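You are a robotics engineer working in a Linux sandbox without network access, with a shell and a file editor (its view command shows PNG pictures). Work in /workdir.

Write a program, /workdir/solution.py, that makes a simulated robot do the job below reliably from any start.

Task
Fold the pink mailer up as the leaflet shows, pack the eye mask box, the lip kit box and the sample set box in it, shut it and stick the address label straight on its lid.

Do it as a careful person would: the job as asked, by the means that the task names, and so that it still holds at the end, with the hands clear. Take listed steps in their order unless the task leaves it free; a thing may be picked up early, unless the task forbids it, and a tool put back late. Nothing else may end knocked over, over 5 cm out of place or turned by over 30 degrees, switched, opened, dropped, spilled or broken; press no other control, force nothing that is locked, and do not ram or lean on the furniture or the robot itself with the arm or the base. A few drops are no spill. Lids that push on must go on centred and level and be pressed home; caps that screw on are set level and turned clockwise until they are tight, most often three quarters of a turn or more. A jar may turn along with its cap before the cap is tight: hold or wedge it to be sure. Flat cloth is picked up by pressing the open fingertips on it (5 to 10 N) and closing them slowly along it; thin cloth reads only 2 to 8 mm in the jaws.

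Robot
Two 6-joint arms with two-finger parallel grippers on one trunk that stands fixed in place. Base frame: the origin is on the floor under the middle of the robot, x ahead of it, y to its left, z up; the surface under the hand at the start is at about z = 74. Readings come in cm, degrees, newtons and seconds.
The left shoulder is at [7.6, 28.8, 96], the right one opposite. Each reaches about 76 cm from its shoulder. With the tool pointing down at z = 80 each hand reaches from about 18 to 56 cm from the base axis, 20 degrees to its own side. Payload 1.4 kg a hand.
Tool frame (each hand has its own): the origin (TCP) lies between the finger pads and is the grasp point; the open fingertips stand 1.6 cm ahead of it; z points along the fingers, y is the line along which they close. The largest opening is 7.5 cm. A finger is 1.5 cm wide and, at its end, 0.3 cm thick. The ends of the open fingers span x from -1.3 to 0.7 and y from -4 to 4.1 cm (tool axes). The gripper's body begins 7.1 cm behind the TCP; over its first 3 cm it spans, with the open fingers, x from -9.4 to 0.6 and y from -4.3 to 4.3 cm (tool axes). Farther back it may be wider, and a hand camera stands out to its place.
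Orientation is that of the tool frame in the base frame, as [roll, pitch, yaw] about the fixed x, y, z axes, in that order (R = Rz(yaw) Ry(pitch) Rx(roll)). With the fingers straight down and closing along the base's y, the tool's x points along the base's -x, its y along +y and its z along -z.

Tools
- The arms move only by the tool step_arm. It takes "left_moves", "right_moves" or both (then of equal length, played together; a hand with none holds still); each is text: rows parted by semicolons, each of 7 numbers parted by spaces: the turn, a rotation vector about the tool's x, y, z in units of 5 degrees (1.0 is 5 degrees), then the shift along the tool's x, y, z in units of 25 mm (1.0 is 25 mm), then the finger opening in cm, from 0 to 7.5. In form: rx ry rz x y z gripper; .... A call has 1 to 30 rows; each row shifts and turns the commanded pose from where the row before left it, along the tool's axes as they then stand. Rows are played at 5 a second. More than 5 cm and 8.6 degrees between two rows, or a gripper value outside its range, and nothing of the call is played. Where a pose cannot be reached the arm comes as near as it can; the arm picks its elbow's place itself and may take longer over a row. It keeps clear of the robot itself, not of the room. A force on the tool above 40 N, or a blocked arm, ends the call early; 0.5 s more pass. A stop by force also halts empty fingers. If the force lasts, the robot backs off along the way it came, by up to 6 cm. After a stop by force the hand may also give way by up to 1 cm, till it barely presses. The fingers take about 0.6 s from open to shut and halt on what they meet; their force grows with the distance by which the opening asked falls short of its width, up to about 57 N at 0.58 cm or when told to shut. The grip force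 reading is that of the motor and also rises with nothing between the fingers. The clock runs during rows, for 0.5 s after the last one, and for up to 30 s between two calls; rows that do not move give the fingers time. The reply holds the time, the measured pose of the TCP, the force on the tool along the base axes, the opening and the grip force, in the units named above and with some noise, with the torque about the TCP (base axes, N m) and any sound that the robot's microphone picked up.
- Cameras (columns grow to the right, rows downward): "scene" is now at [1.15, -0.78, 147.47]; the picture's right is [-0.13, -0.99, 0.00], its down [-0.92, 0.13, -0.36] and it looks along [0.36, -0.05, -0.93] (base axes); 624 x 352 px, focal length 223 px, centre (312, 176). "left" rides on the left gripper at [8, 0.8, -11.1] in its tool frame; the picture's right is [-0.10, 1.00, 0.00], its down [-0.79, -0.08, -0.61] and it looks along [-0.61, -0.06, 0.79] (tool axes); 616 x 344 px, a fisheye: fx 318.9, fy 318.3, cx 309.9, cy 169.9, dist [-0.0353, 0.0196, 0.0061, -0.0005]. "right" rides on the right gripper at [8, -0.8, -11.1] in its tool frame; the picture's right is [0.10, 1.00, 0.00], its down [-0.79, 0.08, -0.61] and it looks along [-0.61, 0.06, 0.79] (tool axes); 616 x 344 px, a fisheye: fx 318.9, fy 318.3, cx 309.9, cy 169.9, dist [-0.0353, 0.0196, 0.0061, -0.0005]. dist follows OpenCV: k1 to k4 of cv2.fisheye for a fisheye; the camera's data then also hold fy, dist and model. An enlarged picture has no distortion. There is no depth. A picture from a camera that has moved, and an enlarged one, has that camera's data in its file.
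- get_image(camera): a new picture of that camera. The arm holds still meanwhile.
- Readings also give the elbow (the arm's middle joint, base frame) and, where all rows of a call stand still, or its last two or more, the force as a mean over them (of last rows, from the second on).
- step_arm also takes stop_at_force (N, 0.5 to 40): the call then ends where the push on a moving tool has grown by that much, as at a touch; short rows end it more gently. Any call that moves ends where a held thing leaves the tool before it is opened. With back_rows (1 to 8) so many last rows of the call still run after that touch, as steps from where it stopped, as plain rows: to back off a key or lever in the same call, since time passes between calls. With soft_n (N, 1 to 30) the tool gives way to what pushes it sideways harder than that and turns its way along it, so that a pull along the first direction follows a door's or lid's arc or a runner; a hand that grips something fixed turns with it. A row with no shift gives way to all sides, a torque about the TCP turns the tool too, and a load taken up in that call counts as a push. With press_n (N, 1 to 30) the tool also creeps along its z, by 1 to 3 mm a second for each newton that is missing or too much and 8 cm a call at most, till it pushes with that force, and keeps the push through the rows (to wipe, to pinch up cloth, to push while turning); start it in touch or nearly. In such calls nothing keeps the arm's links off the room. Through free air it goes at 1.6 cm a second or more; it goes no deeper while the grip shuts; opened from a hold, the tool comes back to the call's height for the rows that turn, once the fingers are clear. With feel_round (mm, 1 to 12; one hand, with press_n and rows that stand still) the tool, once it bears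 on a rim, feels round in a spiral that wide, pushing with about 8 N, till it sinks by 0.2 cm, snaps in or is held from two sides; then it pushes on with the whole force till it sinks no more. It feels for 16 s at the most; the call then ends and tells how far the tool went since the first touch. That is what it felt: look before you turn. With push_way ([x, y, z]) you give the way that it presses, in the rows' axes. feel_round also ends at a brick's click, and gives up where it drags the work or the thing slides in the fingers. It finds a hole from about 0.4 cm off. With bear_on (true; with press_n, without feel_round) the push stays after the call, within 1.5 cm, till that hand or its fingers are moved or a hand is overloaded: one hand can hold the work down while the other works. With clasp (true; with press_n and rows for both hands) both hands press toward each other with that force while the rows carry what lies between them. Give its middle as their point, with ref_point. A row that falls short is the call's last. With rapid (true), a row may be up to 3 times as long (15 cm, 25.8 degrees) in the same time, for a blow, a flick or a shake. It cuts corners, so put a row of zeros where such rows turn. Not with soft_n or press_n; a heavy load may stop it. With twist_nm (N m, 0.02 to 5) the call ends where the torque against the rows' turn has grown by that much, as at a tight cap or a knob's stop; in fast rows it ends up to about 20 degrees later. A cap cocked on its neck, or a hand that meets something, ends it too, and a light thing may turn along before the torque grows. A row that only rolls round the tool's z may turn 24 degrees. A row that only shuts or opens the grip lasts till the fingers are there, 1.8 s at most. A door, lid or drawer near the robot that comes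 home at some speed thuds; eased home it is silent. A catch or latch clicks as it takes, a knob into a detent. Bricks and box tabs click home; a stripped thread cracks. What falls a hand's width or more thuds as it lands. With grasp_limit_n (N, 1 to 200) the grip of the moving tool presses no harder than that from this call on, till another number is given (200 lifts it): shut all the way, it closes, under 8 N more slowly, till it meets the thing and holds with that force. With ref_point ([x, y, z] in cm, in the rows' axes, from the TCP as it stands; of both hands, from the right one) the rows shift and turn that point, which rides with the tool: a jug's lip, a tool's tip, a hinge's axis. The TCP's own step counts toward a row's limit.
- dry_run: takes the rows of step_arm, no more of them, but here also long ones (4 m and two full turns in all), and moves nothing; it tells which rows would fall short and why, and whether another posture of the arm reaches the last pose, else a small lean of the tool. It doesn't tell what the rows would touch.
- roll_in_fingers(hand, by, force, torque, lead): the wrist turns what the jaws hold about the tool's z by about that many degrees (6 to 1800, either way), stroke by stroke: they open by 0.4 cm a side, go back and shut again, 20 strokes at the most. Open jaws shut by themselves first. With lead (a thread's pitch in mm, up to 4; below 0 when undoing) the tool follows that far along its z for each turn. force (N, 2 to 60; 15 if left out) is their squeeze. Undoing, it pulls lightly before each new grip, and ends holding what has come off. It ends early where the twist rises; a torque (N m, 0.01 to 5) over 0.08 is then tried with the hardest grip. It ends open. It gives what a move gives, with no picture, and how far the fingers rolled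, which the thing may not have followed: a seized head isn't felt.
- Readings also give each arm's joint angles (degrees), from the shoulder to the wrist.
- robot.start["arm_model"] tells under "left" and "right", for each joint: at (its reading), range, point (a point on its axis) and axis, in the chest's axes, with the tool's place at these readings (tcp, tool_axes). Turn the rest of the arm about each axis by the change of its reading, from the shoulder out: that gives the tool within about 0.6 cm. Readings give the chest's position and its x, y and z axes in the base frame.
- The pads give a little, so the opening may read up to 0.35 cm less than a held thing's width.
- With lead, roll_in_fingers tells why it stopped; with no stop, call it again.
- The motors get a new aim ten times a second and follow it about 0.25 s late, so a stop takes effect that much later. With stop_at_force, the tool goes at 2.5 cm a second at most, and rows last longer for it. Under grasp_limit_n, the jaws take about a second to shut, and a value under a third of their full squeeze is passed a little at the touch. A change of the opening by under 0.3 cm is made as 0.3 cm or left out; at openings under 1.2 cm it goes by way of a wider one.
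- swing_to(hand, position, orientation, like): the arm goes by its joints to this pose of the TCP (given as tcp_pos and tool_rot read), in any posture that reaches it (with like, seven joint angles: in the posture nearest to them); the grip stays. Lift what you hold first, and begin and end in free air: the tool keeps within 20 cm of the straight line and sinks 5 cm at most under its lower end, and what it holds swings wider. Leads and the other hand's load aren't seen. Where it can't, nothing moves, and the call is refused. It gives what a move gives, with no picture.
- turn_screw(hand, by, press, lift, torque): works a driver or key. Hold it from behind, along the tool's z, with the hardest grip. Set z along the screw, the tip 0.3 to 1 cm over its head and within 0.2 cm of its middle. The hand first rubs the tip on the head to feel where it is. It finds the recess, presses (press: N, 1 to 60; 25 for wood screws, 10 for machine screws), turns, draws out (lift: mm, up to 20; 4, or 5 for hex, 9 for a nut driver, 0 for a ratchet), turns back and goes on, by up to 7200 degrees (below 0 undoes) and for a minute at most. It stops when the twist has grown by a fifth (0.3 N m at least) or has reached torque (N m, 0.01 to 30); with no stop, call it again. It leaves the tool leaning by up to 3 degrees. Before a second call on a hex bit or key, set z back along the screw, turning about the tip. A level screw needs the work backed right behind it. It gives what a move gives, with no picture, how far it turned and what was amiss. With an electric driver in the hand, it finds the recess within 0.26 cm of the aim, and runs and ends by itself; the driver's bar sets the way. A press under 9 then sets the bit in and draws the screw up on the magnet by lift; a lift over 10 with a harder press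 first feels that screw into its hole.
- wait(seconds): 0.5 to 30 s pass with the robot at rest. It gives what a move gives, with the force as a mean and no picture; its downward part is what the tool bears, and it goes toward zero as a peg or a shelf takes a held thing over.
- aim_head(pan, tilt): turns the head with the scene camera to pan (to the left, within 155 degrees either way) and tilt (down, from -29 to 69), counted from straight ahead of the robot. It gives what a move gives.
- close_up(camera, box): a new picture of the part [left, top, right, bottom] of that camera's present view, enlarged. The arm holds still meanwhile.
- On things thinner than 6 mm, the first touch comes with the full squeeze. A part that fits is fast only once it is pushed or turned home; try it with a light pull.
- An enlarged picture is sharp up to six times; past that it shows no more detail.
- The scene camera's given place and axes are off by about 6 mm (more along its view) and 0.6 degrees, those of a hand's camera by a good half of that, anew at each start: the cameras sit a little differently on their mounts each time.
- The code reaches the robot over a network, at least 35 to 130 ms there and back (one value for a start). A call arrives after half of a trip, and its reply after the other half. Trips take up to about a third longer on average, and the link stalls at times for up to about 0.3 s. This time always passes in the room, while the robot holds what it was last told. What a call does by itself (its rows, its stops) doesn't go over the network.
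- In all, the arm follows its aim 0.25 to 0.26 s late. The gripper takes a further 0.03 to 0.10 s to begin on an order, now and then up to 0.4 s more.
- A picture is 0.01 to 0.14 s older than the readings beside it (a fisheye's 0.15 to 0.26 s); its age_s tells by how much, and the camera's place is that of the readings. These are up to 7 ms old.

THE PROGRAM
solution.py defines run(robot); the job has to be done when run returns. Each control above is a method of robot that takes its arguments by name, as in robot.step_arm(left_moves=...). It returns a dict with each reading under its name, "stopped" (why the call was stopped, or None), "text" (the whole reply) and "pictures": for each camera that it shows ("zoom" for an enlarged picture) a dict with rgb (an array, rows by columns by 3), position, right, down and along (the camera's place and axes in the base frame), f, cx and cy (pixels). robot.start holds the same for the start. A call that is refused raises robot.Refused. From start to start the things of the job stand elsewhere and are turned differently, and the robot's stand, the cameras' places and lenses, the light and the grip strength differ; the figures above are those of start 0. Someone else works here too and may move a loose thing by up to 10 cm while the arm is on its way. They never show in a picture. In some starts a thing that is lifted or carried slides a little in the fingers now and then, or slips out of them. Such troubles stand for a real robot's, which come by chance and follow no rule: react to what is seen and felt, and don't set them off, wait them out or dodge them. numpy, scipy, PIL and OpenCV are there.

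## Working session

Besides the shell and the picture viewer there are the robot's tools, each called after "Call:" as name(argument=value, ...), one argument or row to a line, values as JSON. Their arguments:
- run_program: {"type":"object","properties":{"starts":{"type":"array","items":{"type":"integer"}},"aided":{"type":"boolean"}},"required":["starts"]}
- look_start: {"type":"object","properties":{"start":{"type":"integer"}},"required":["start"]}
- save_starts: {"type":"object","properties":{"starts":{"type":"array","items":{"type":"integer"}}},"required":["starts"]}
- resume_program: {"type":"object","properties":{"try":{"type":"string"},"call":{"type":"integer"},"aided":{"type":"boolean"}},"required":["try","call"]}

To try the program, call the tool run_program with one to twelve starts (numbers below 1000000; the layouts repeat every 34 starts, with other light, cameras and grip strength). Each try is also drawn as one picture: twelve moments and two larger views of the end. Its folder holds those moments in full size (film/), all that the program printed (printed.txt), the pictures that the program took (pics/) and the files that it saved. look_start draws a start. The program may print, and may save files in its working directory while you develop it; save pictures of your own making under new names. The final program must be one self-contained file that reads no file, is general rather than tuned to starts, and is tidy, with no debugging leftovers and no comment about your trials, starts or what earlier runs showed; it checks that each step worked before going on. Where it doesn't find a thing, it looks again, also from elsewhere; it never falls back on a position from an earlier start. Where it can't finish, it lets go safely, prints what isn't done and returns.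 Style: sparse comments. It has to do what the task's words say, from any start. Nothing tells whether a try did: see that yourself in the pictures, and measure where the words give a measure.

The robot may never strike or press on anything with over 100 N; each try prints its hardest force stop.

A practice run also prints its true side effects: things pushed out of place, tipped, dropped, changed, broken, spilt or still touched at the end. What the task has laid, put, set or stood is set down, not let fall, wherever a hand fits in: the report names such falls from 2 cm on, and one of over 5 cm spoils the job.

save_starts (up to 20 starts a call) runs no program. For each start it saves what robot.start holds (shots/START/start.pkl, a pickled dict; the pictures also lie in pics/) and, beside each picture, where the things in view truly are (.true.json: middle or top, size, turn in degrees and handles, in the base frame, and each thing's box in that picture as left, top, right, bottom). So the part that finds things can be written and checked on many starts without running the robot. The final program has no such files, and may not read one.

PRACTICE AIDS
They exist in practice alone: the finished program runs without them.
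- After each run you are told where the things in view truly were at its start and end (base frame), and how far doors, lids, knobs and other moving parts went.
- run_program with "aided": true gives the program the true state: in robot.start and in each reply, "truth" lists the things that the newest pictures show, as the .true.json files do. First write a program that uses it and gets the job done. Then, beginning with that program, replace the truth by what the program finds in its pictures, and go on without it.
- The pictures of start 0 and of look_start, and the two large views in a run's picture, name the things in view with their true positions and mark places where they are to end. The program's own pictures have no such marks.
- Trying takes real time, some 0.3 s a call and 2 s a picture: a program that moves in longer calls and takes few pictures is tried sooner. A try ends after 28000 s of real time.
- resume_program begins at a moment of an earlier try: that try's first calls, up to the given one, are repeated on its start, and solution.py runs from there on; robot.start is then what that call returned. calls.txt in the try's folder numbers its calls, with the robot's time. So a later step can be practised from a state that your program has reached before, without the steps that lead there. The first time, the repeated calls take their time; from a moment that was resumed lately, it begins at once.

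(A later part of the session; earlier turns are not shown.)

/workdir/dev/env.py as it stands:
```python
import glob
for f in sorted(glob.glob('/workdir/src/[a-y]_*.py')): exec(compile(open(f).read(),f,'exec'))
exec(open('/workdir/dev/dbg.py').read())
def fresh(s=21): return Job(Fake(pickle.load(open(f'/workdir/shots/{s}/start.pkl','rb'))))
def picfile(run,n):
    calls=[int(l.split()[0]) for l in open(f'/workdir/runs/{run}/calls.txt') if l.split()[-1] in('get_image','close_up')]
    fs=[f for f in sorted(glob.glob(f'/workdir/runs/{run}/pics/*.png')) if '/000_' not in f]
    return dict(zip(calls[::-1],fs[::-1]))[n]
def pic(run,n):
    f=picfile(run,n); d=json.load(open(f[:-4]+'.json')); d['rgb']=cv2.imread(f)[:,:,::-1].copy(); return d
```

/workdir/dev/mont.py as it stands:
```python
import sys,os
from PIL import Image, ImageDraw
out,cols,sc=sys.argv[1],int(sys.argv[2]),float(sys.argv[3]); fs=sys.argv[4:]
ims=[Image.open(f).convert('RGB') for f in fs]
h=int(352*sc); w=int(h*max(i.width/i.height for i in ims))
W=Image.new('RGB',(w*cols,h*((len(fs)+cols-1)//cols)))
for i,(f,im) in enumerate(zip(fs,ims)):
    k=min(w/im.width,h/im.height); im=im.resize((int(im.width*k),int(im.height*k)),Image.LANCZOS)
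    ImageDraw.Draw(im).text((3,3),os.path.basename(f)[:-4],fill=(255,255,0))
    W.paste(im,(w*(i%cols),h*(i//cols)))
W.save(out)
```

View /workdir/m1.png

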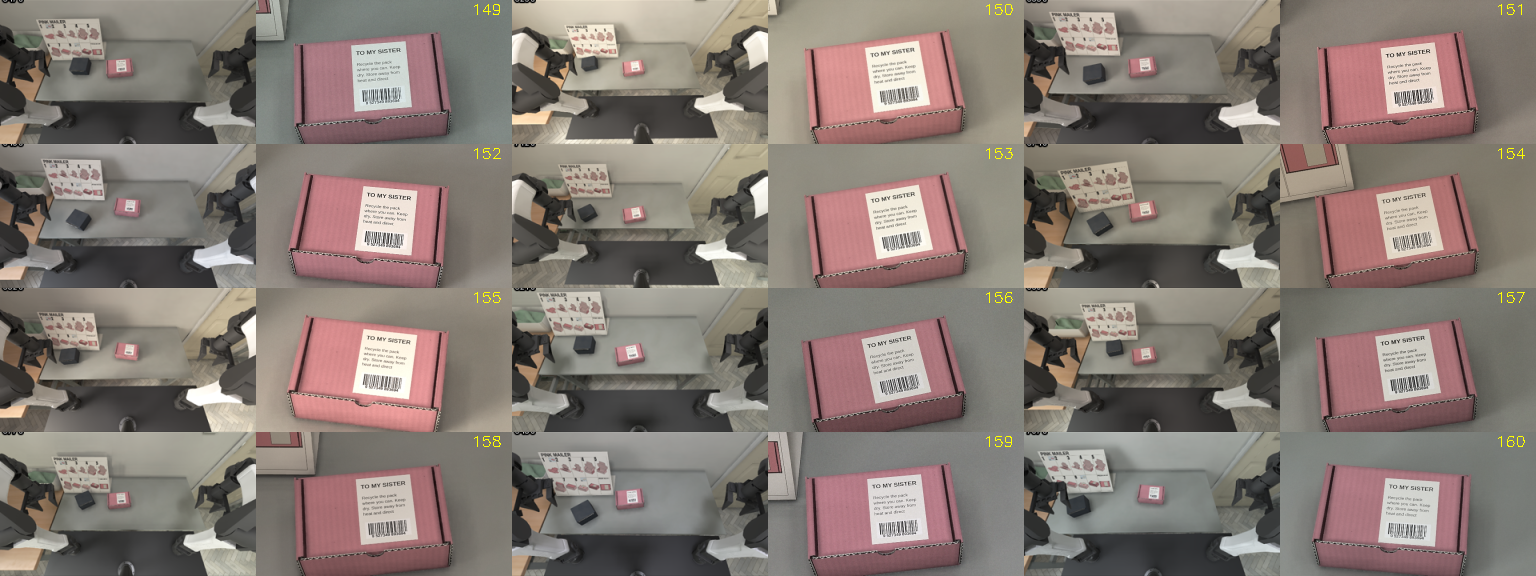

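```bash
cd /workdir && ls && ls src dev && wc -l src/*.py && ls runs/121_start154 && cat runs/121_start154/log.txt | head -80
```

```text
dev
m1.png
m2.png
m3.png
pics
runs
shots
solution.py
src
start0
dev:
base.py
body.py
body2.py
calfit.pkl
clear.py
dbg.py
draw.py
dry.py
dryall.sh
e.py
e034.py
e035.py
e1.py
ends.py
env.py
ex.sh
final.sh
final_106.py
final_111.py
find_set.py
fit.py
geo.py
lab_set.py
last.sh
lay.py
layouts.py
lg.sh
lib.py
light_set.py
log.sh
mk.sh
model.py
mont.py
p.py
q.py
src_090
src_105
src_110
src_117
src_old
sub.py
sum.sh
sv.py
t.py
t2.py
t3.py

src:
a_geo.py
b_arm.py
c_view.py
d_model.py
e_fit.py
e_gcartons.py
e_hlabel.py
e_iroom.py
f_job.py
g_ashove.py
g_cartons.py
h_walls.py
i_sides.py
j_lid.py
k_label.py
y_run.py
z_run.py
   130 src/a_geo.py
   357 src/b_arm.py
    86 src/c_view.py
   172 src/d_model.py
   249 src/e_fit.py
    82 src/e_gcartons.py
    90 src/e_hlabel.py
    34 src/e_iroom.py
   143 src/f_job.py
    53 src/g_ashove.py
   148 src/g_cartons.py
   403 src/h_walls.py
   116 src/i_sides.py
   190 src/j_lid.py
   228 src/k_label.py
     1 src/y_run.py
    32 src/z_run.py
  2514 total
calls.txt
choose_places.pkl
clamp_walls.pkl
clear_cartons.pkl
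crease_back_wall.pkl
fetch_blank.pkl
film
film.png
fit009.jpg
fit027.jpg
fit052.jpg
fit056.jpg
fit068.jpg
fit076.jpg
fit088.jpg
fit101.jpg
fit108.jpg
fit115.jpg
fit117.jpg
fit119.jpg
fit121.jpg
fit123.jpg
fit125.jpg
fit130.jpg
fit132.jpg
fit144.jpg
fit145.jpg
fit172.jpg
fit174.jpg
fit195.jpg
fit197.jpg
fit210.jpg
fit223.jpg
fit236.jpg
fit239.jpg
fit243.jpg
fit259.jpg
fit270.jpg
fit284.jpg
fit292.jpg
fit294.jpg
fit299.jpg
fit300.jpg
fit304.jpg
fit307.jpg
fit326.jpg
fit327.jpg
fold_wings.pkl
left_side.pkl
log.txt
pack.pkl
pics
printed.txt
raise_front_wall.pkl
right_side.pkl
solution.py
stick_label.pkl
survey.pkl
tuck_in.pkl
STEP survey
   find address label 0.93
   find eye mask box 1.0
   find lip kit box 0.95
   find sample set box 1.0
   find mailer 0.98
   LOOK 9 (34.9,-4.5,-96) moved [-0.1  0. ] 0 share 0.51/138   | 
   LOOK 27 (34.9,-4.5,-96) moved [-0.  0.] 0 share 0.53/143   | 
   calibrated 0.79 8 [-0.05 -0.94  0.31 -0.79 -0.26 -0.47] [ 0.55 -0.9   0.08 -1.6   0.41  0.03]
SAVED survey call 27 t None
STEP choose_places
   places [-1. -2.] -10
SAVED choose_places call 27 t None
STEP clear_cartons
   carton [ 28.39 -37.89  74.85] 146 [ 28.65 -38.01  74.85] 144 1.0
   held 4.54 4.6 10.5
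   held 4.54 4.6 11.5
   held 4.54 4.6 11.5
   carton [ 49.68 -31.74  74.8 ] 174 [ 49.78 -31.59  74.8 ] -5 1.0
   held 0.0 5.2 20.0
   find eye mask box 1.0
   carton [ 54.91 -28.4   74.8 ] -2 [ 55.02 -28.18  74.8 ] -1 1.0
   held 5.09 5.2 12.3
   held 5.09 5.2 11.8
   held 5.09 5.2 12.2
SAVED clear_cartons call 50 t 94.1
STEP fetch_blank
   LOOK 52 (34.6,-4.8,-95) moved [-0. -0.] -0 share 0.86/233   | 
   LOOK 56 (34.7,-4.8,-95) moved [0. 0.] 0 share 0.70/253  earBR=1 | 
   PEEK 61 lifted 
   scooped 0 0.22
   LOOK 68 (34.9,-0.9,-113) moved [-0.1  0.1] 0 share 0.81/189   | 
SAVED fetch_blank call 69 t 134.0
STEP crease_back_wall
   SEE 72 over 
   creased 0.22
SAVED crease_back_wall call 74 t 170.7
STEP raise_front_wall
   LOOK 76 (39.1,-1.1,-98) moved [0.5 0. ] 4 share 0.62/146  back=68 lid=0 front=-1 wingR=-4 | 
   NOTE 78 stopped in row 3 (left hand): the held thing left the tool; the commanded pose is now the measured one
   front 0.34
   SEE 85 lowered 
   LOOK 88 (40.9,-2.1,-100) moved [ 2.9 -1.1] -4 share 0.72/112  front=64 back=73 lid=-0 earBR=17 wingR=-8 | 
   front again 0.26
SAVED raise_front_wall call 89 t 205.7
STEP clamp_walls
   SEE 92 ear 
   SEE 97 ear 
   LOOK 101 (41.7,-2.5,-100) moved [ 0.8 -0.4] -0 share 0.77/136  front=90 back=70 lid=-0 wingR=-5 earBR=91 earFR=97 | 
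   back ear 0.22
   SEE 105 pulled 
   LOOK 108 (41.7,-2.5,-100) moved [-0.  0.] -0 share 0.74/102  front=90 back=76 earBR=93 earFR=97 | 
   both ears 0.29 5.1
   LOOK 115 (41.7,-2.5,-100) moved [-0.  0.] -0 share 0.84/134  back=77 lid=-0 | 
   LOOK 117 (41.7,-2.5,-100) moved [ 0. -0.] 0 share 0.73/123  back=83 lid=-0 | 
   LOOK 119 (41.7,-2.5,-100) moved [-0. -0.] -0 share 0.77/124  back=84 lid=-0 | 
   LOOK 121 (41.7,-2.5,-100) moved [0. 0.] 0 share 0.71/119  back=91 lid=-0 | 
   LOOK 123 (41.7,-2.5,-100) moved [ 0. -0.] -0 share 0.68/113  back=91 lid=0 | 
   LOOK 125 (41.7,-2.5,-100) moved [-0.  0.] -0 share 0.76/128  back=89 lid=0 | 
   dragged 0.29 2.7 93.72174168597948
   clamped 0.22 [8.93 0.32 1.42]
   LOOK 130 (41.7,-2.5,-100) moved [ 0. -0.] -0 share 0.74/162  front=89 back=89 lid=-0 | 
SAVED clamp_walls call 130 t None
STEP left_side
   LOOK 132 (38.7,-9.8,-88) moved [-0.3  0.2] -0 share 0.86/171  front=89 back=89 lid=-0 | 
   SEE 135 ear 
   SEE 140 ear 
   LOOK 144 (38.6,-10.1,-87) moved [-0.  -0.3] 1 share 0.84/141  front=89 back=89 lid=-1 wingR=-5 earBL=94 earFL=94 | 
   LOOK 145 (38.7,-10.1,-87) moved [ 0. -0.] 0 share 0.83/159  front=89 back=89 lid=-1 | 
   SEE 148 lifted 
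   SEE 150 under 
   PEEK 152 pressed 
   PEEK 158 low 
   squeezed 2.02
   PEEK 163 open 
   squeezed 0.86
   NOTE 167 heard: click, click
   PEEK 168 open 
SAVED left_side call 168 t None
STEP right_side
```

```bash
cd /workdir && cat dev/q.py && ls runs/121_start154/film runs/121_start154/pics | head -150 | tr '\n' ' ' && tail -n +80 runs/121_start154/log.txt
```

```text
# usage: q.py cols scale run:call run:fNNN ...  -> m1.png
import sys,os
sys.argv, a = sys.argv[:1], sys.argv[1:]
exec(open('/workdir/dev/env.py').read())
fs=[]; run=None
for t in a[2:]:
    if ':' in t: run,t=t.split(':'); run=run.replace('_','_start') if 'start' not in run else run
    fs.append(f"runs/{run}/fit{int(t[1:]):03d}.jpg" if t[0]=='f' else picfile(run,int(t)))
os.system(f"cd /workdir; python dev/mont.py m1.png {a[0]} {a[1]} "+" ".join(fs))
runs/121_start154/film: 00_0s.png 01_15s.png 02_49s.png 03_81s.png 04_108s.png 05_141s.png 06_206s.png 07_264s.png 08_340s.png 09_446s.png 10_555s.png 11_674s.png  runs/121_start154/pics: 000_left.json 000_left.png 000_right.json 000_right.png 000_scene.json 000_scene.png 004_scene.json 004_scene.png 005_zoom.json 005_zoom.png 006_zoom.json 006_zoom.png 007_zoom.json 007_zoom.png 008_zoom.json 008_zoom.png 009_zoom.json 009_zoom.png 010_zoom.json 010_zoom.png 011_scene.json 011_scene.png 012_zoom.json 012_zoom.png 015_right.json 015_right.png 017_right.json 017_right.png 020_right.json 020_right.png 025_left.json 025_left.png 027_left.json 027_left.png 030_left.json 030_left.png 032_zoom.json 032_zoom.png 035_right.json 035_right.png 045_right.json 045_right.png 052_zoom.json 052_zoom.png 055_right.json 055_right.png 065_zoom.json 065_zoom.png 069_zoom.json 069_zoom.png 070_right.json 070_right.png 077_right.json 077_right.png 086_zoom.json 086_zoom.png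 091_zoom.json 091_zoom.png 096_zoom.json 096_zoom.png 107_zoom.json 107_zoom.png 110_zoom.json 110_zoom.png 115_zoom.json 115_zoom.png 121_zoom.json 121_zoom.png 126_zoom.json 126_zoom.png 130_zoom.json 130_zoom.png 134_zoom.json 134_zoom.png 141_zoom.json 141_zoom.png 143_zoom.json 143_zoom.png 145_zoom.json 145_zoom.png 148_zoom.json 148_zoom.png 150_zoom.json 150_zoom.png 152_zoom.json 152_zoom.png 157_zoom.json 157_zoom.png 160_zoom.json 160_zoom.png 163_zoom.json 163_zoom.png 169_zoom.json 169_zoom.png 174_zoom.json 174_zoom.png 175_zoom.json 175_zoom.png 178_zoom.json 178_zoom.png 180_zoom.json 180_zoom.png 183_left.json 183_left.png 189_left.json 189_left.png 194_left.json 194_left.png 200_left.json 200_left.png 204_zoom.json 204_zoom.png 206_zoom.json 206_zoom.png 209_zoom.json 209_zoom.png 211_zoom.json 211_zoom.png 214_right.json 214_right.png 220_right.json 220_right.png 225_right.json 225_right.png 228_zoom.json 228_zoom.png 231_zoom.json 231_zoom.png 232_zoom.json 232_zoom.png 234_right.json 234_right.png 245_zoom.json 245_zoom.png 246_zoom.json STEP right_side
   left wall 0.86
   LOOK 172 (39.2,-10.3,-89) moved [ 0.5 -0.1] -2 share 0.76/124  front=89 back=89 lid=-1 | 
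   LOOK 174 (38.3,3.6,-92) moved [-0.7  0.6] 0 share 0.77/145  front=89 back=88 lid=-0 earBR=90 earFR=90 | 
   SEE 177 lifted 
   SEE 179 under 
   PEEK 181 pressed 
   PEEK 187 low 
   squeezed 0.86
   NOTE 189 heard: click, click
   PEEK 192 open 
   LOOK 195 (38.9,3.4,-91) moved [ 0.6 -0.1] 1 share 0.76/160  front=89 back=90 lid=-1 wingL=-1 wingR=-8 tuck=-0 | 
SAVED right_side call 195 t None
STEP pack
   LOOK 197 (38.9,3.5,-91) moved [-0.  0.] 0 share 0.76/160  lid=-1 wingL=-1 wingR=-7 tuck=0 | 
   find eye mask box 1.0
   carton [ 42.83 -38.38  74.8 ] 0 [ 43.03 -38.32  74.8 ] 0 1.0
   held 5.09 5.2 11.8
   held 5.09 5.2 11.5
   held 5.09 5.2 11.9
   LOOK 210 (38.8,3.5,-91) moved [-0.  0.] -0 share 0.76/160  lid=-1 wingL=-0 wingR=-7 tuck=0 | 
   find lip kit box 0.94
   carton [ 36.05 -50.07  74.85] 130 [ 36.27 -50.28  74.85] 130 1.0
   held 4.1 4.2 12.9
   held 4.1 4.2 12.7
   held 4.1 4.2 13.1
   LOOK 223 (39.3,3.7,-93) moved [0.5 0.2] -2 share 0.72/151  lid=-0 wingL=2 wingR=-5 tuck=1 | 
   find sample set box 1.0
   carton [ 31.99 -38.12  74.85] 0 [ 32.24 -38.03  74.85] 0 1.0
   held 4.51 4.6 11.1
   held 4.51 4.6 11.3
   held 4.51 4.6 11.0
   LOOK 236 (39.3,3.7,-93) moved [-0. -0.] -0 share 0.73/155  lid=-0 wingL=-0 wingR=-5 tuck=1 | 
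   left over eye mask box 0.11 [-0.31 -0.62  0.78]
   left over lip kit box 0.25 [-0.04 -1.44  0.83]
   left over sample set box 0.99 [-1.86  2.28  0.83]
SAVED pack call 237 t None
STEP fold_wings
   LOOK 239 (39.3,3.6,-93) moved [-0. -0.] -0 share 0.68/144  back=90 lid=-1 wingL=1 wingR=-6 tuck=1 | 
   plan wings [39.  2.] -87 2.3
   LOOK 243 (39.0,2.0,-87) moved [-0. -0.] -0 share 0.73/139  lid=0 | 
   wing -1 0.67
   PEEK 248 pinched 
   wing 1 0.7
   PEEK 254 pinched 
SAVED fold_wings call 257 t 540.0
STEP tuck_in
   LOOK 259 (42.6,6.4,-79) moved [ 0.6 -0.6] -3 share 0.48/72  lid=50 tuck=1 wingL=105 | 
   PEEK 264 astride 
   NOTE 265 stopped in row 8 (left hand): the held thing left the tool; the commanded pose is now the measured one
   PEEK 267 low 
   PEEK 269 in 
   LOOK 270 (43.2,6.3,-79) moved [ 0.6 -0. ] -0 share 0.61/83  lid=65 | 
   rim 271 0.96 
   PEEK 274 held 
   PEEK 276 free 
   PEEK 281 pressed 
   LOOK 284 (43.0,6.2,-79) moved [-0.3 -0.1] 0 share 0.69/122   | 
   lid 286 45 0.0 
   rim 288 0.88 
SAVED tuck_in call 288 t None
STEP stick_label
   find address label 0.89
   plan 3.2 (60, -12, 1) [42.96  6.22] -79
   LABEL 292 [29.25 32.41 81.88] -53.1 share 1.0 []
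   LABEL 294 [29.27 32.46 81.78] -52.9 share 0.94 []
   PEEK 296 under 
   LABEL 299 [29.25 32.07 81.77] -53.3 share 0.25 []
   LOOK 300 (43.0,6.2,-79) moved [-0. -0.] 0 share 0.67/120   | 
   LABEL 304 [43.95  4.5  85.42] -79.2 share 0.83 off [0.08 0.01 0.14] [-1.12 -0.98  0.2  -0.66  0.74] []
   box [-0.21 -0.28  0.  ] 0.18960188276869872
   LABEL 307 [43.88  4.47 85.39] -78.4 share 0.8 off [ 0.09 -0.    0.16] [-1.11 -1.01  0.22  0.22  0.83] []
   box [-0.17 -0.3   0.  ] 0.11846676004061862
   SEE 311 laid 
   LOOK 326 (42.9,6.2,-78) moved [-0. -0.] 0 share 0.75/135  lid=94 | 
   LABEL 327 [43.    4.35 80.61] -78.5 share 1.0 off [-0.2  -0.38  0.02] [-1.4  -1.38  0.02 -0.21 -0.06] []
SAVED stick_label call 327 t None
DONE
```

View /workdir/runs/121_start154/film.png

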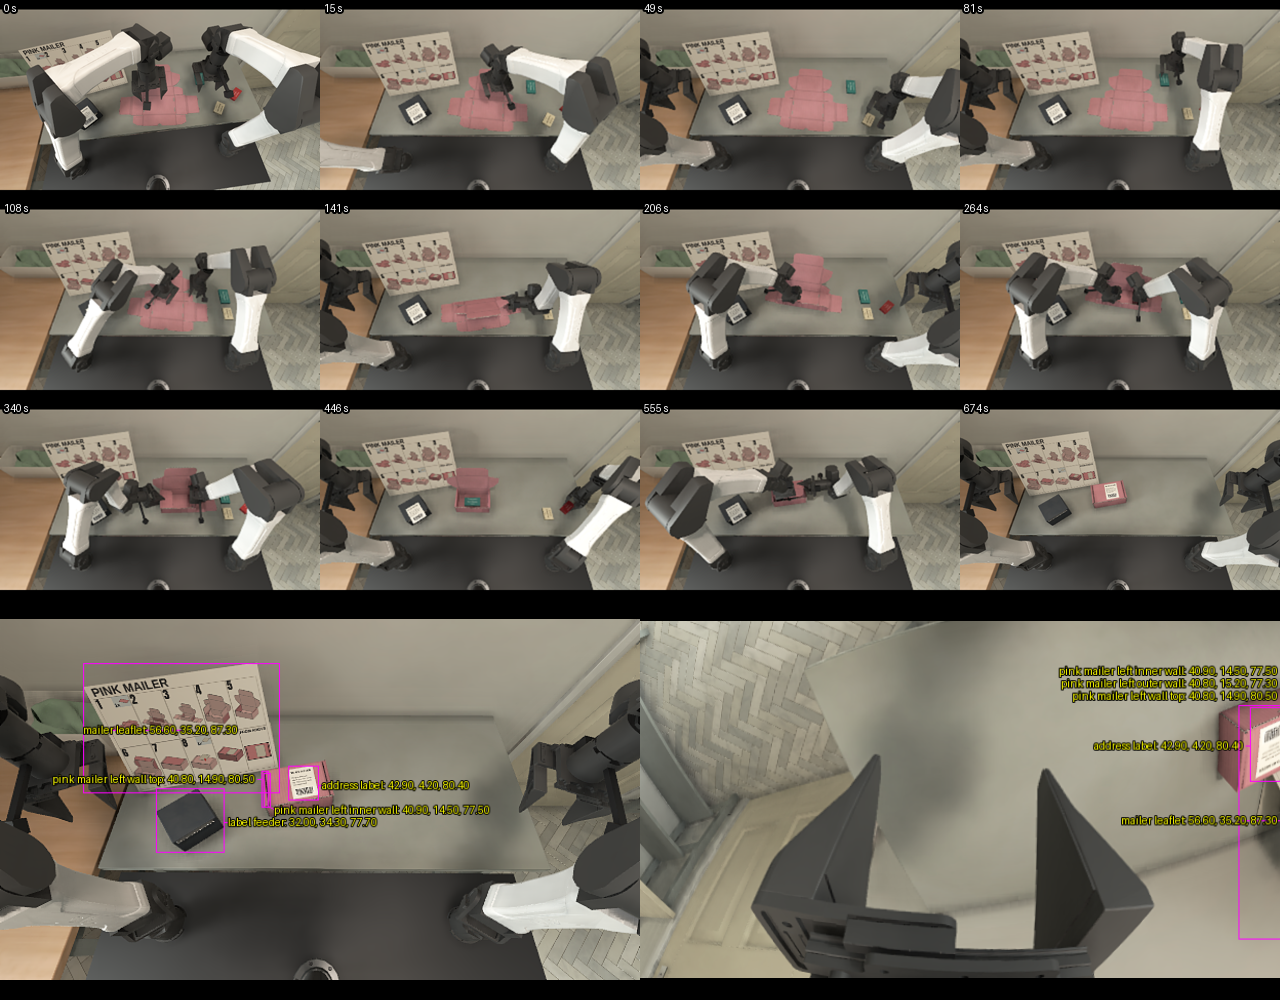

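```bash
cd /workdir && cp -r src dev/src_121 && cat dev/final.sh && dev/final.sh; wc -l solution.py; awk 'length>120' solution.py | wc -l; python -m pyflakes solution.py 2>&1 | head; sed -n 1,500p solution.py
```

```text
#!/bin/bash
cd /workdir; cat src/[a-x]_*.py src/z_run.py | grep -v '#D$' > solution.py; python -m pyflakes solution.py 2>/dev/null; python -c "import solution" && wc solution.py; grep -nE "\b(see|peek|lseen|seen|tell|spy|brief|truth|NCALL|label_droop)\(|#D" solution.py
  2461  14645 114636 solution.py
2461 solution.py
0
python3.13: No module named pyflakes
"""Fold the pink mailer, pack the three boxes, shut it and stick on the label."""
import re
from collections import namedtuple
from contextlib import suppress
from itertools import product

import cv2
import numpy as np
from scipy.optimize import minimize
from scipy.spatial.transform import Rotation

TABLE = 74.0
HANDS = ("left", "right")
X, Y, Z = np.eye(3)
TIP = 1.6 * Z
PINCHED, DOUBLE = 0.1, 0.42
STIFF_ELBOW = 154
DOWN = np.diag([-1.0, 1.0, -1.0])


class Failed(Exception):
    """A step of the job could not be done."""


def V(*a):
    return np.array(a, float)


def unit(v):
    return np.asarray(v, float) / np.linalg.norm(v)


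def cs(a):
    return np.cos(np.radians(a)), np.sin(np.radians(a))


def wrap(a, period=360.0):
    return (a + period / 2) % period - period / 2


def turn(v):
    return cv2.Rodrigues(np.radians(np.asarray(v, float)))[0]


def rotvec(R):
    return np.degrees(Rotation.from_matrix(R).as_rotvec())


def rx(a):
    return turn(a * X)


def ry(a):
    return turn(a * Y)


def rz(a):
    return turn(a * Z)


def ori(heading, tilt=0.0, roll=0.0):
    """Fingers tilted from straight down towards the heading, then rolled."""
    return rz(heading) @ ry(-tilt) @ DOWN @ rz(roll)


def bearing(v):
    return float(np.degrees(np.arctan2(v[1], v[0])))


def square_outline(count):
    """Rows of a point and its outward normal, that many on each side of the square from -1 to 1."""
    sides = V(*[(t, k, 0, k) for k in (-1, 1) for t in np.linspace(-0.9, 0.9, count)])
    return np.vstack([sides, sides[:, [1, 0, 3, 2]]])


class Pose(namedtuple("Pose", "p R grip push free", defaults=(None, np.zeros(3), False))):
    """A pose of a hand. push: the force (N) of the fingertips; free: reached by the joints, not in a line."""

    def moved(self, shift):
        return self._replace(p=self.p + shift, push=np.zeros(3))

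    def back(self, distance):
        return self.moved(-distance * self.R[:, 2])

    def opened(self, grip):
        return self._replace(grip=grip)

    def pushing(self, push):
        return self._replace(push=push)

    def freely(self):
        return self._replace(free=True)

    def carried(self, before, after):
        """The pose that rides along with a thing (anything with an R and a centre) from one place to the next."""
        Q = after.R @ before.R.T
        return self._replace(p=after.centre + Q @ (self.p - before.centre), R=Q @ self.R)


Block = namedtuple("Block", "centre R half")


def distance(blocks, points):
    """How far each point lies outside the nearest of the blocks."""
    centres, Rs, halves = (np.array(part) for part in zip(*blocks))
    beyond = np.abs((points - centres[:, None]) @ Rs) - halves[:, None]
    return (np.linalg.norm(np.maximum(beyond, 0), axis=-1) + np.minimum(beyond.max(-1), 0)).min(0)


TRUNK = Block(np.zeros(3), np.eye(3), V(15.5, 42.5, 85.3))


def at(point, R, grip=None, finger=0, push=np.zeros(3)):
    """Pose with a fingertip (finger = +-1) or the middle of both tips at the point."""
    offset = TIP + (finger * grip / 2 * Y if finger else 0)
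    return Pose(np.asarray(point, float) - R @ offset, R, grip, push)


def looking_at(point, R, reach):
    """Pose in which a hand's camera shows the point from that far, above the open fingers."""
    return Pose(point - R @ (V(8, 0, -11.1) + reach * unit(V(-0.42, 0, 0.9))), R, 7.5)


def tool(along, closing):
    """Orientation with the fingers pointing along one direction and the tool's y nearest to the other."""
    z = unit(along)
    x = unit(np.cross(closing, z))
    return np.c_[x, np.cross(z, x), z]


class Arm:
    """Kinematics of one arm, with the errors between its readings and its true pose."""
    USED = [0, 1, 3, 4, 5, 6]
    # joint zeros, mount of the arm, mount of the camera (degrees, cm)
    SPREAD = V(1.2, 1.2, 1.2, 1.8, 1.3, 2.2, .3, .3, .3, .6, .6, .05, .3, .3, .3, .25, .25, .25)
    SAG = V(0, 0.09, 0.15, 0.25, 0.45, 0)
    FRICTION = V(0.3, 0.7, 0.45, 0.45, 0.45, 0.35)
    STIFFNESS = V(1.4, 1.4, 1.4, 0.175, 0.175, 0.175)
    HAND = V(*[(x, y, -8.6, 1.5) for x in (-7.9, -4.4, -0.9) for y in (-3, 0, 3)], (-4.4, 0, -13, 3.3),
             (-4.4, 0, -17, 3.3), (-3, 0, -5, 2.5), (1.5, 0, -13.5, 1), (5, 0, -12.7, 1), (8.5, 0, -12, 1.9))
    FINGER = V((0, 0.2, 1.1, 0.5), (-0.7, 0.4, -0.8, 1.1), (-1.6, 0.6, -3, 1.7))
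    # The spheres round the hand that the robot keeps off its own body, y in openings; the last one is the camera.
    GUARD = np.vstack([np.linspace(a, b, 6) for a, b in (
        ((-3.8, 0, -18.4, 4.3), (-6.7, 0, -8.6, 5.4)), ((-6.7, 0, -8.6, 5.4), (-2.3, 0, -8.2, 5.2)),
        ((-2, -0.5, -6, 4.2), (0, -0.5, 0.9, 1.5)), ((-2, 0.5, -6, 4.2), (0, 0.5, 0.9, 1.5)),
        ((0, 0, -14, 2.5), (8.6, 0, -12.5, 2.5)))])

    def __init__(self, name, start):
        model, chest = start["arm_model"][name], V(*start["chest position"])
        self.name = name
        self.side = 1 if name == "left" else -1
        self.zero = np.array(model["at"])[self.USED]
        self.limits = np.array(model["range"])[self.USED]
        self.points = np.array(model["point"])[self.USED] + chest
        self.axes = np.array([unit(model["axis"][i]) for i in self.USED])
        self.tcp = model["tcp"] + chest
        u, _, vt = np.linalg.svd(np.array(model["tool_axes"]).T)
        self.tool = u @ vt
        self.error = np.zeros(len(self.SPREAD))
        self.q = self.zero.copy()
        self.read(start)
        self.sync(self.read_p, self.read_R)
        self.grip = float(np.clip(self.opening, 0, 7.5))
        self.adrift = False
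        self.other = None
        self.rest = at(V(24, 42 * self.side, 100), ori(20 * self.side), 7.5).freely()

    def forward(self, q):
        R, t, points, axes = np.eye(3), np.zeros(3), [], []
        for axis, point, angle in zip(self.axes, self.points, q - self.zero):
            points.append(R @ point + t)
            axes.append(R @ axis)
            Q = turn(axis * angle)
            t = t + R @ (point - Q @ point)
            R = R @ Q
        return R @ self.tcp + t, R @ self.tool, np.array(points), np.array(axes)

    def inverse(self, p, R, q=None, margin=0.0):
        """Joint angles for a pose and how far they miss it."""
        if q is None:
            heading = self.axes[0, 2] * bearing(p - 24 * R[:, 2] - self.points[0])
            q = V(heading, 35, 110, 20, 90, 0)
        for _ in range(40):
            p1, R1, points, axes = self.forward(q)
            miss = np.r_[p - p1, 20 * cv2.Rodrigues(R @ R1.T)[0].ravel()]
            if np.linalg.norm(miss) < 0.005:
                break
            J = np.r_[np.cross(axes, p1 - points).T, 20 * axes.T]
            step = np.degrees(np.linalg.solve(J.T @ J + 0.3 * np.eye(6), J.T @ miss))
            step *= min(1, 20 / np.abs(step).max())
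            q = np.clip(q + step, self.limits[:, 0] + margin, self.limits[:, 1] - margin)
            q[2] = max(q[2], 22)
        return q, float(np.linalg.norm(miss))

    def sag(self, q):
        p, R, points, axes = self.forward(q)
        masses = ((points[1:3].mean(0), 2, 0.9), (points[2:4].mean(0), 3, 1.2),
                  (points[4], 4, 0.4), (p - 11 * R[:, 2], 6, 0.9))
        torque = np.zeros(6)
        for centre, joints, kg in masses:
            torque[:joints] -= 0.098 * kg * np.cross(axes, centre - points)[:joints, 2]
        return self.SAG * (torque - V(0, 7, 0, 0, 0, 0))

    def true_pose(self, q, error=None):
        e = self.error if error is None else error
        p, R = self.forward(q + e[:6] + self.sag(q))[:2]
        Q = turn(e[9:12])
        return self.points[0] + e[6:9] + Q @ (p - self.points[0]), Q @ R

    def joints_for(self, pose, near=None):
        """Joint readings at which the hand truly has this pose, and by how much it falls short."""
        e, Q = self.error, turn(self.error[9:12])
        p = self.points[0] + Q.T @ (pose.p - self.points[0] - e[6:9])
        q, miss = self.inverse(p, Q.T @ pose.R, None if near is None else near + e[:6], -5.0)
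        q = q - e[:6] - self.sag(q)
        return q, miss + np.maximum(0, np.maximum(self.limits[:, 0] + 1.5 - q, q - self.limits[:, 1] + 1.5)).sum()

    def links(self, q):
        """Spheres (centres, radii) along the forearm, the wrist, the hand, its fingers and its camera."""
        p, R, points, _ = self.forward(q)
        hand = p + V((-3.8, 0, -18.4), (-4.4, 0, -9), (-3, 0, -5), TIP, (0, 0, -14), (8.5, 0, -12)) @ R.T
        ends = ((points[2], 6.0, points[3], 6.0), (points[3], 4.7, points[4], 4.7), (hand[0], 4.3, hand[1], 5.3),
                (hand[2], 3.0, hand[3], 0.0), (hand[4], 1.5, hand[5], 1.5))
        spheres = np.vstack([np.linspace(np.r_[a, r], np.r_[b, s], 7) for a, r, b, s in ends])
        return spheres[:, :3], spheres[:, 3]

    def hull(self, q, grip=None):
        """Spheres (centres, radii) that fill the arm from its elbow on; with the fingers if their opening is given."""
        p, R = self.true_pose(q)
        points, hand = self.forward(q)[2], self.HAND
        if grip is not None:
            hand = np.vstack([hand, *[(self.FINGER + (0, grip / 2, 0, 0)) * (1, k, 1, 1) for k in (-1, 1)]])
        arm = np.vstack([np.linspace(points[2], points[3], 6), np.linspace(points[3], points[4], 3)])
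        return np.vstack([arm, p + hand[:, :3] @ R.T]), np.r_[np.full(len(arm), 4.0), hand[:, 3]]

    def outline(self):
        """Spheres (centre, radius) that cover the whole arm as it stands."""
        points = self.forward(self.q)[2]
        upper = np.linspace(np.r_[points[1], 5.5], np.r_[points[2], 7.5], 7)
        return np.vstack([upper, np.c_[self.links(self.q)]])

    def clearance(self, q, blocks, grip=None):
        centres, radii = self.hull(q, grip)
        return (distance(blocks, centres) - radii).min() if blocks else np.inf

    def gap(self, q, other_q):
        (a, r), (b, s) = self.links(q), self.other.links(other_q)
        return (np.linalg.norm(a[:, None] - b, axis=2) - r[:, None] - s).min()

    def room(self, q, grip):
        """How far the arm stays from the trunk, its own upper arm, the table and the ends of its joints' ranges."""
        p, R, points, _ = self.forward(q)
        centres, radii = self.links(q)
        guard = p + (self.GUARD[:, :3] * (1, grip, 1)) @ R.T
        trunk = distance([TRUNK], np.vstack([centres[:14], guard])) - np.r_[radii[:14] + 1, self.GUARD[:, 3]]
        upper = np.linalg.norm(np.linspace(points[1], points[2], 12) - guard[-1], axis=1) - 7.5
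        table = (centres[:, 2] - radii - TABLE)[np.r_[0:21, 28:35]]
        # The force reading runs wild where the elbow is all but shut.
        joints = min(*(q - self.limits[:, 0]), *(self.limits[:, 1] - q), self.limits[2, 1] - 9 - q[2])
        return min(trunk.min(), upper.min(), table.min(), joints / 3)

    def rate(self, poses, blocks=(), other_q=None, floor=0.0):
        """The least room along the poses; below zero where they are out of reach. It stops at the floor."""
        q, worst = None, np.inf
        for pose in poses:
            q, miss = self.joints_for(pose, q)
            worst = min(worst, self.room(q, pose.grip or 0), self.clearance(q, blocks)) if miss < 0.1 else -miss
            if other_q is not None:
                worst = min(worst, self.gap(q, other_q))
            if worst < floor:
                break
        return worst

    def read(self, reply):
        self.read_p = V(*reply[self.name + "_tcp_pos"])
        self.read_R = Rotation.from_euler("xyz", reply[self.name + "_tool_rot"], degrees=True).as_matrix()
        joints = np.array(reply[self.name + "_joint angles"])[self.USED]
        self.q = self.inverse(self.read_p, self.read_R, joints, -5.0)[0]
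        self.opening, self.squeeze = reply[self.name + "_opening"], reply[self.name + "_gripper_force"]
        self.force = V(*reply[self.name + "_contact_force"])

    def sync(self, p, R):
        self.sent = (p, R)
        self.aim = self.inverse(p, R, self.q, -5.0)[0]
        self.lead, self.push = np.zeros(6), np.zeros(3)

    @property
    def pose(self):
        return Pose(*self.true_pose(self.q), self.opening)

    @property
    def goal(self):
        return Pose(*self.true_pose(self.aim), self.grip, self.push)

    def tip(self, finger=0):
        p, R, opening = self.pose[:3]
        return p + R @ (TIP + finger * opening / 2 * Y)

    def counts(self, way, speed, spin):
        """How many steps each leg of the way takes."""
        legs = zip([self.goal, *way], way)
        return [int(np.ceil(max(np.linalg.norm(b.p - a.p) / speed, np.linalg.norm(rotvec(a.R.T @ b.R)) / spin,
                                np.linalg.norm(b.push - a.push) / 3.5, 0.5) - 0.02)) for a, b in legs]

    def plan(self, way, counts, blocks):
        """Evenly spaced steps along the way: joint readings, opening and push."""
        last, q, out = self.goal, self.aim, []
        for pose, count in zip(way, counts):
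            pose = pose._replace(grip=last.grip) if pose.grip is None else pose
            if pose.free:
                out += self.travel(q, last.grip, pose, blocks)
                last, q = pose, out[-1][0]
                continue
            swing = rotvec(last.R.T @ pose.R)
            for k in np.arange(1, count + 1) / count:
                q, miss = self.joints_for(Pose(last.p + k * (pose.p - last.p), last.R @ turn(k * swing)), q)
                if miss > 3.0:
                    raise Failed(f"the {self.name} hand cannot reach {np.round(pose.p)}")
                out.append((np.clip(q, self.limits[:, 0] + 1.5, self.limits[:, 1] - 1.5),
                            last.grip + k * (pose.grip - last.grip), last.push + k * (pose.push - last.push)))
            last = pose
        return out

    def sweep(self, stops):
        """Joint angles, a row apart, straight from stop to stop."""
        out = []
        for q, end in zip(stops, stops[1:]):
            hands = [self.forward(q + k * (end - q))[:2] for k in np.linspace(0, 1, 9)]
            fastest = max(max(np.linalg.norm(b[0] - a[0]) / 3.6, np.linalg.norm(rotvec(a[1].T @ b[1])) / 6.5)
                          for a, b in zip(hands, hands[1:]))
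            out += list(np.linspace(q, end, int(8 * fastest) + 2)[1:])
        return out

    def travel(self, q, grip, pose, blocks):
        """Steps that take the joints from q to the pose, higher up where something is in the way."""
        low, high = self.limits[:, 0] + 1.5, self.limits[:, 1] - 1.5
        end, miss = self.joints_for(pose)
        if miss > 3.0:
            raise Failed(f"the {self.name} hand cannot reach {np.round(pose.p)}")
        end, wide = np.clip(end, low, high), max(grip, pose.grip)

        def spare(joints):
            return min(self.clearance(joints, blocks, wide), self.gap(joints, self.other.aim),
                       self.room(joints, wide) + 1.5)

        def raised(joints, height, back):
            p, R = self.forward(joints)[:2]
            return self.inverse(p + height * Z - back * R[:, 2], R, joints, 4.0)[0]

        def routes():
            yield []
            for height, back in ((6, 0), (3, 6), (13, 0), (12, 8), (22, 0)):
                up, down = raised(q, height, back), raised(end, height, back)
                yield from ([down], [up], [up, down], [up, self.joints_for(self.rest)[0], down])

        enough, best = min(2.5, spare(q) - 0.2, spare(end) - 0.2), (-np.inf, None)
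        for vias in routes():
            path = self.sweep([q, *vias, end])
            best = max(best, (min(map(spare, path)), path), key=lambda option: option[0])
            if best[0] >= enough:
                break
        grips = np.linspace(grip, pose.grip, len(best[1]) + 1)[1:]
        return [(joints, opening, np.zeros(3)) for joints, opening in zip(best[1], grips)]

    def rows(self, steps):
        """Rows for step_arm; each joint is led by its friction and by the push that it has to give."""
        out = []
        for q, grip, push in steps:
            p, R, points, axes = self.forward(q)
            torque = np.cross(axes, p + R @ TIP - points) / 100 @ np.c_[push, self.push]
            give, before = (torque / self.STIFFNESS[:, None]).T
            self.lead = np.clip(self.lead + 4 * (q - self.aim) + give - before, -self.FRICTION, self.FRICTION)
            p, R = self.forward(np.clip(q + self.lead + give, self.limits[:, 0] + 0.5, self.limits[:, 1] - 0.5))[:2]
            p0, R0 = self.sent
            swing, shift = rotvec(R0.T @ R), R0.T @ (p - p0)
            part = 1 / max(1, np.linalg.norm(swing) / 8.5, np.linalg.norm(shift) / 4.9)
            p, R = p0 + part * R0 @ shift, R0 @ turn(part * swing)
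            row = np.r_[part * swing / 5, part * shift / 2.5, np.clip(grip, 0, 7.5)]
            out.append(" ".join(f"{x:.4f}" for x in row))
            self.sent, self.aim, self.grip, self.push = (p, R), q, grip, push
        return "; ".join(out)


class Rig:
    """The robot, moved and read in true coordinates."""
    HEAD_SPREAD = V(.45, .45, .7, .45, .45, .45)

    def __init__(self, robot):
        self.robot = robot
        self.left, self.right = (Arm(name, robot.start) for name in HANDS)
        self.arms = {"left": self.left, "right": self.right}
        self.left.other, self.right.other = self.right, self.left
        self.obstacles = list
        self.head_error = np.zeros(6)
        self.scene = robot.start["pictures"]["scene"]
        self.reply = robot.start
        self.clicks = 0

    def call(self, name, **args):
        self.reply = getattr(self.robot, name)(**args)
        for arm in self.arms.values():
            if arm.name + "_tcp_pos" in self.reply:
                arm.read(self.reply)
        return self.reply

    def move(self, ways, speed=3.0, spin=6.5, together=False, **options):
        """Play the ways {arm: [poses]}; speed in cm and spin in degrees a row. together: pose for pose in step."""
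        for arm, way in ways.items():
            if arm.adrift and way[0].free:
                self.resync(arm)
        counts = {arm: arm.counts(way, speed, spin) for arm, way in ways.items()}
        if together:
            counts = dict.fromkeys(ways, np.max(list(counts.values()), 0))
        plans = {arm: arm.plan(way, counts[arm], self.obstacles()) for arm, way in ways.items()}
        count, done = max(map(len, plans.values())), 0
        plans = {arm: steps + steps[-1:] * (count - len(steps)) for arm, steps in plans.items()}
        while done < count:
            idle = {arm: [(arm.aim, arm.grip, arm.push)] * 2 for arm in self.arms.values() if arm not in plans}
            reply = self.play({arm: steps[done:done + 30] for arm, steps in plans.items()}, **options)
            short = re.search(r"out of reach[^:]*: row (\d+)", reply["text"])
            if not reply["stopped"]:
                for arm in plans if short else ():
                    self.resync(arm)
                if max(map(float, re.findall(r"short by ([\d.]+) cm", reply["text"])), default=0) > 2.5:
                    return False
                done += int(short[1]) if short else 30
                continue
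            if idle:
                self.play(idle)
            slip = re.search(r"row (\d+)[^:]*: the held thing left", reply["text"])
            if not slip:
                return False
            done += max(int(slip[1]) - 1, 1)
        return True

    def play(self, plans, **options):
        moves = {arm.name + "_moves": arm.rows(steps) for arm, steps in plans.items()}
        reply = self.call("step_arm", **moves, **options)
        self.clicks += reply["text"].count("click")
        # A stop sets the commands of both hands to their readings.
        for arm in self.arms.values() if reply["stopped"] else ():
            arm.sync(arm.read_p, arm.read_R)
            arm.adrift = True
        return reply

    def go(self, arm, *way, **options):
        return self.move({arm: way}, **options)

    def grip(self, arm, opening, limit=200):
        """Work the fingers alone and wait for them."""
        self.play({arm: [(arm.aim, opening, arm.push)] * 2}, grasp_limit_n=limit)
        return arm.opening

    def settle(self, arm, pose):
        """Go to a pose in free air and take out what the joints' friction leaves of the way."""
        self.go(arm, pose)
        for _ in range(2):
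            miss = pose.p + pose.R @ TIP - arm.tip()
            if np.linalg.norm(miss) > 0.15:
                self.go(arm, arm.goal.moved(0.6 * miss))

    def resync(self, arm):
        """Command the present pose outright, since rows only add to a command that is no longer known exactly."""
        p, R = arm.forward(arm.q)[:2]
        arm.sync(p, R)
        try:
            self.call("swing_to", hand=arm.name, position=p.tolist(), like=np.insert(arm.q, 2, 0).tolist(),
                      orientation=Rotation.from_matrix(R).as_euler("xyz", degrees=True).tolist())
            arm.adrift = False
        except self.robot.Refused:
            arm.adrift = True

    def hand_view(self, arm):
        return View(self.call("get_image", camera=arm.name)["pictures"][arm.name], self, arm)

    def scene_view(self, centre=None, half=None):
        """The whole scene, or an enlargement that spans half (cm) to each side of the centre."""
        if centre is None:
            self.scene = self.call("get_image", camera="scene")["pictures"]["scene"]
            return View(self.scene, self)
        whole = View(self.scene, self)
        reach = self.scene["f"] * half / ((centre - whole.eye) @ whole.axes[2]) * whole.size / whole.size[0]
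        middle = np.clip(whole.px(centre), reach, whole.size - reach)
        box = np.r_[middle - reach, middle + reach].astype(int).tolist()
        return View(self.call("close_up", camera="scene", box=box)["pictures"]["zoom"], self)


class View:
    """A picture with its camera's corrected pose."""

    def __init__(self, pic, rig, arm=None):
        self.pic, self.rig, self.arm = pic, rig, arm
        self.rgb = cv2.GaussianBlur(pic["rgb"].astype(np.float32), (0, 0), 0.8) + 6
        self.light = np.log(self.rgb[..., 1])
        self.red = np.log(self.rgb[..., 0]) - self.light
        self.blue = np.log(self.rgb[..., 2]) - self.light
        self.size = V(*self.rgb.shape[1::-1])
        self.given = V(*pic["position"]), np.array([pic["right"], pic["down"], pic["along"]], float)
        self.arms = np.vstack([other.outline() for other in rig.arms.values() if other is not arm])
        if arm:
```

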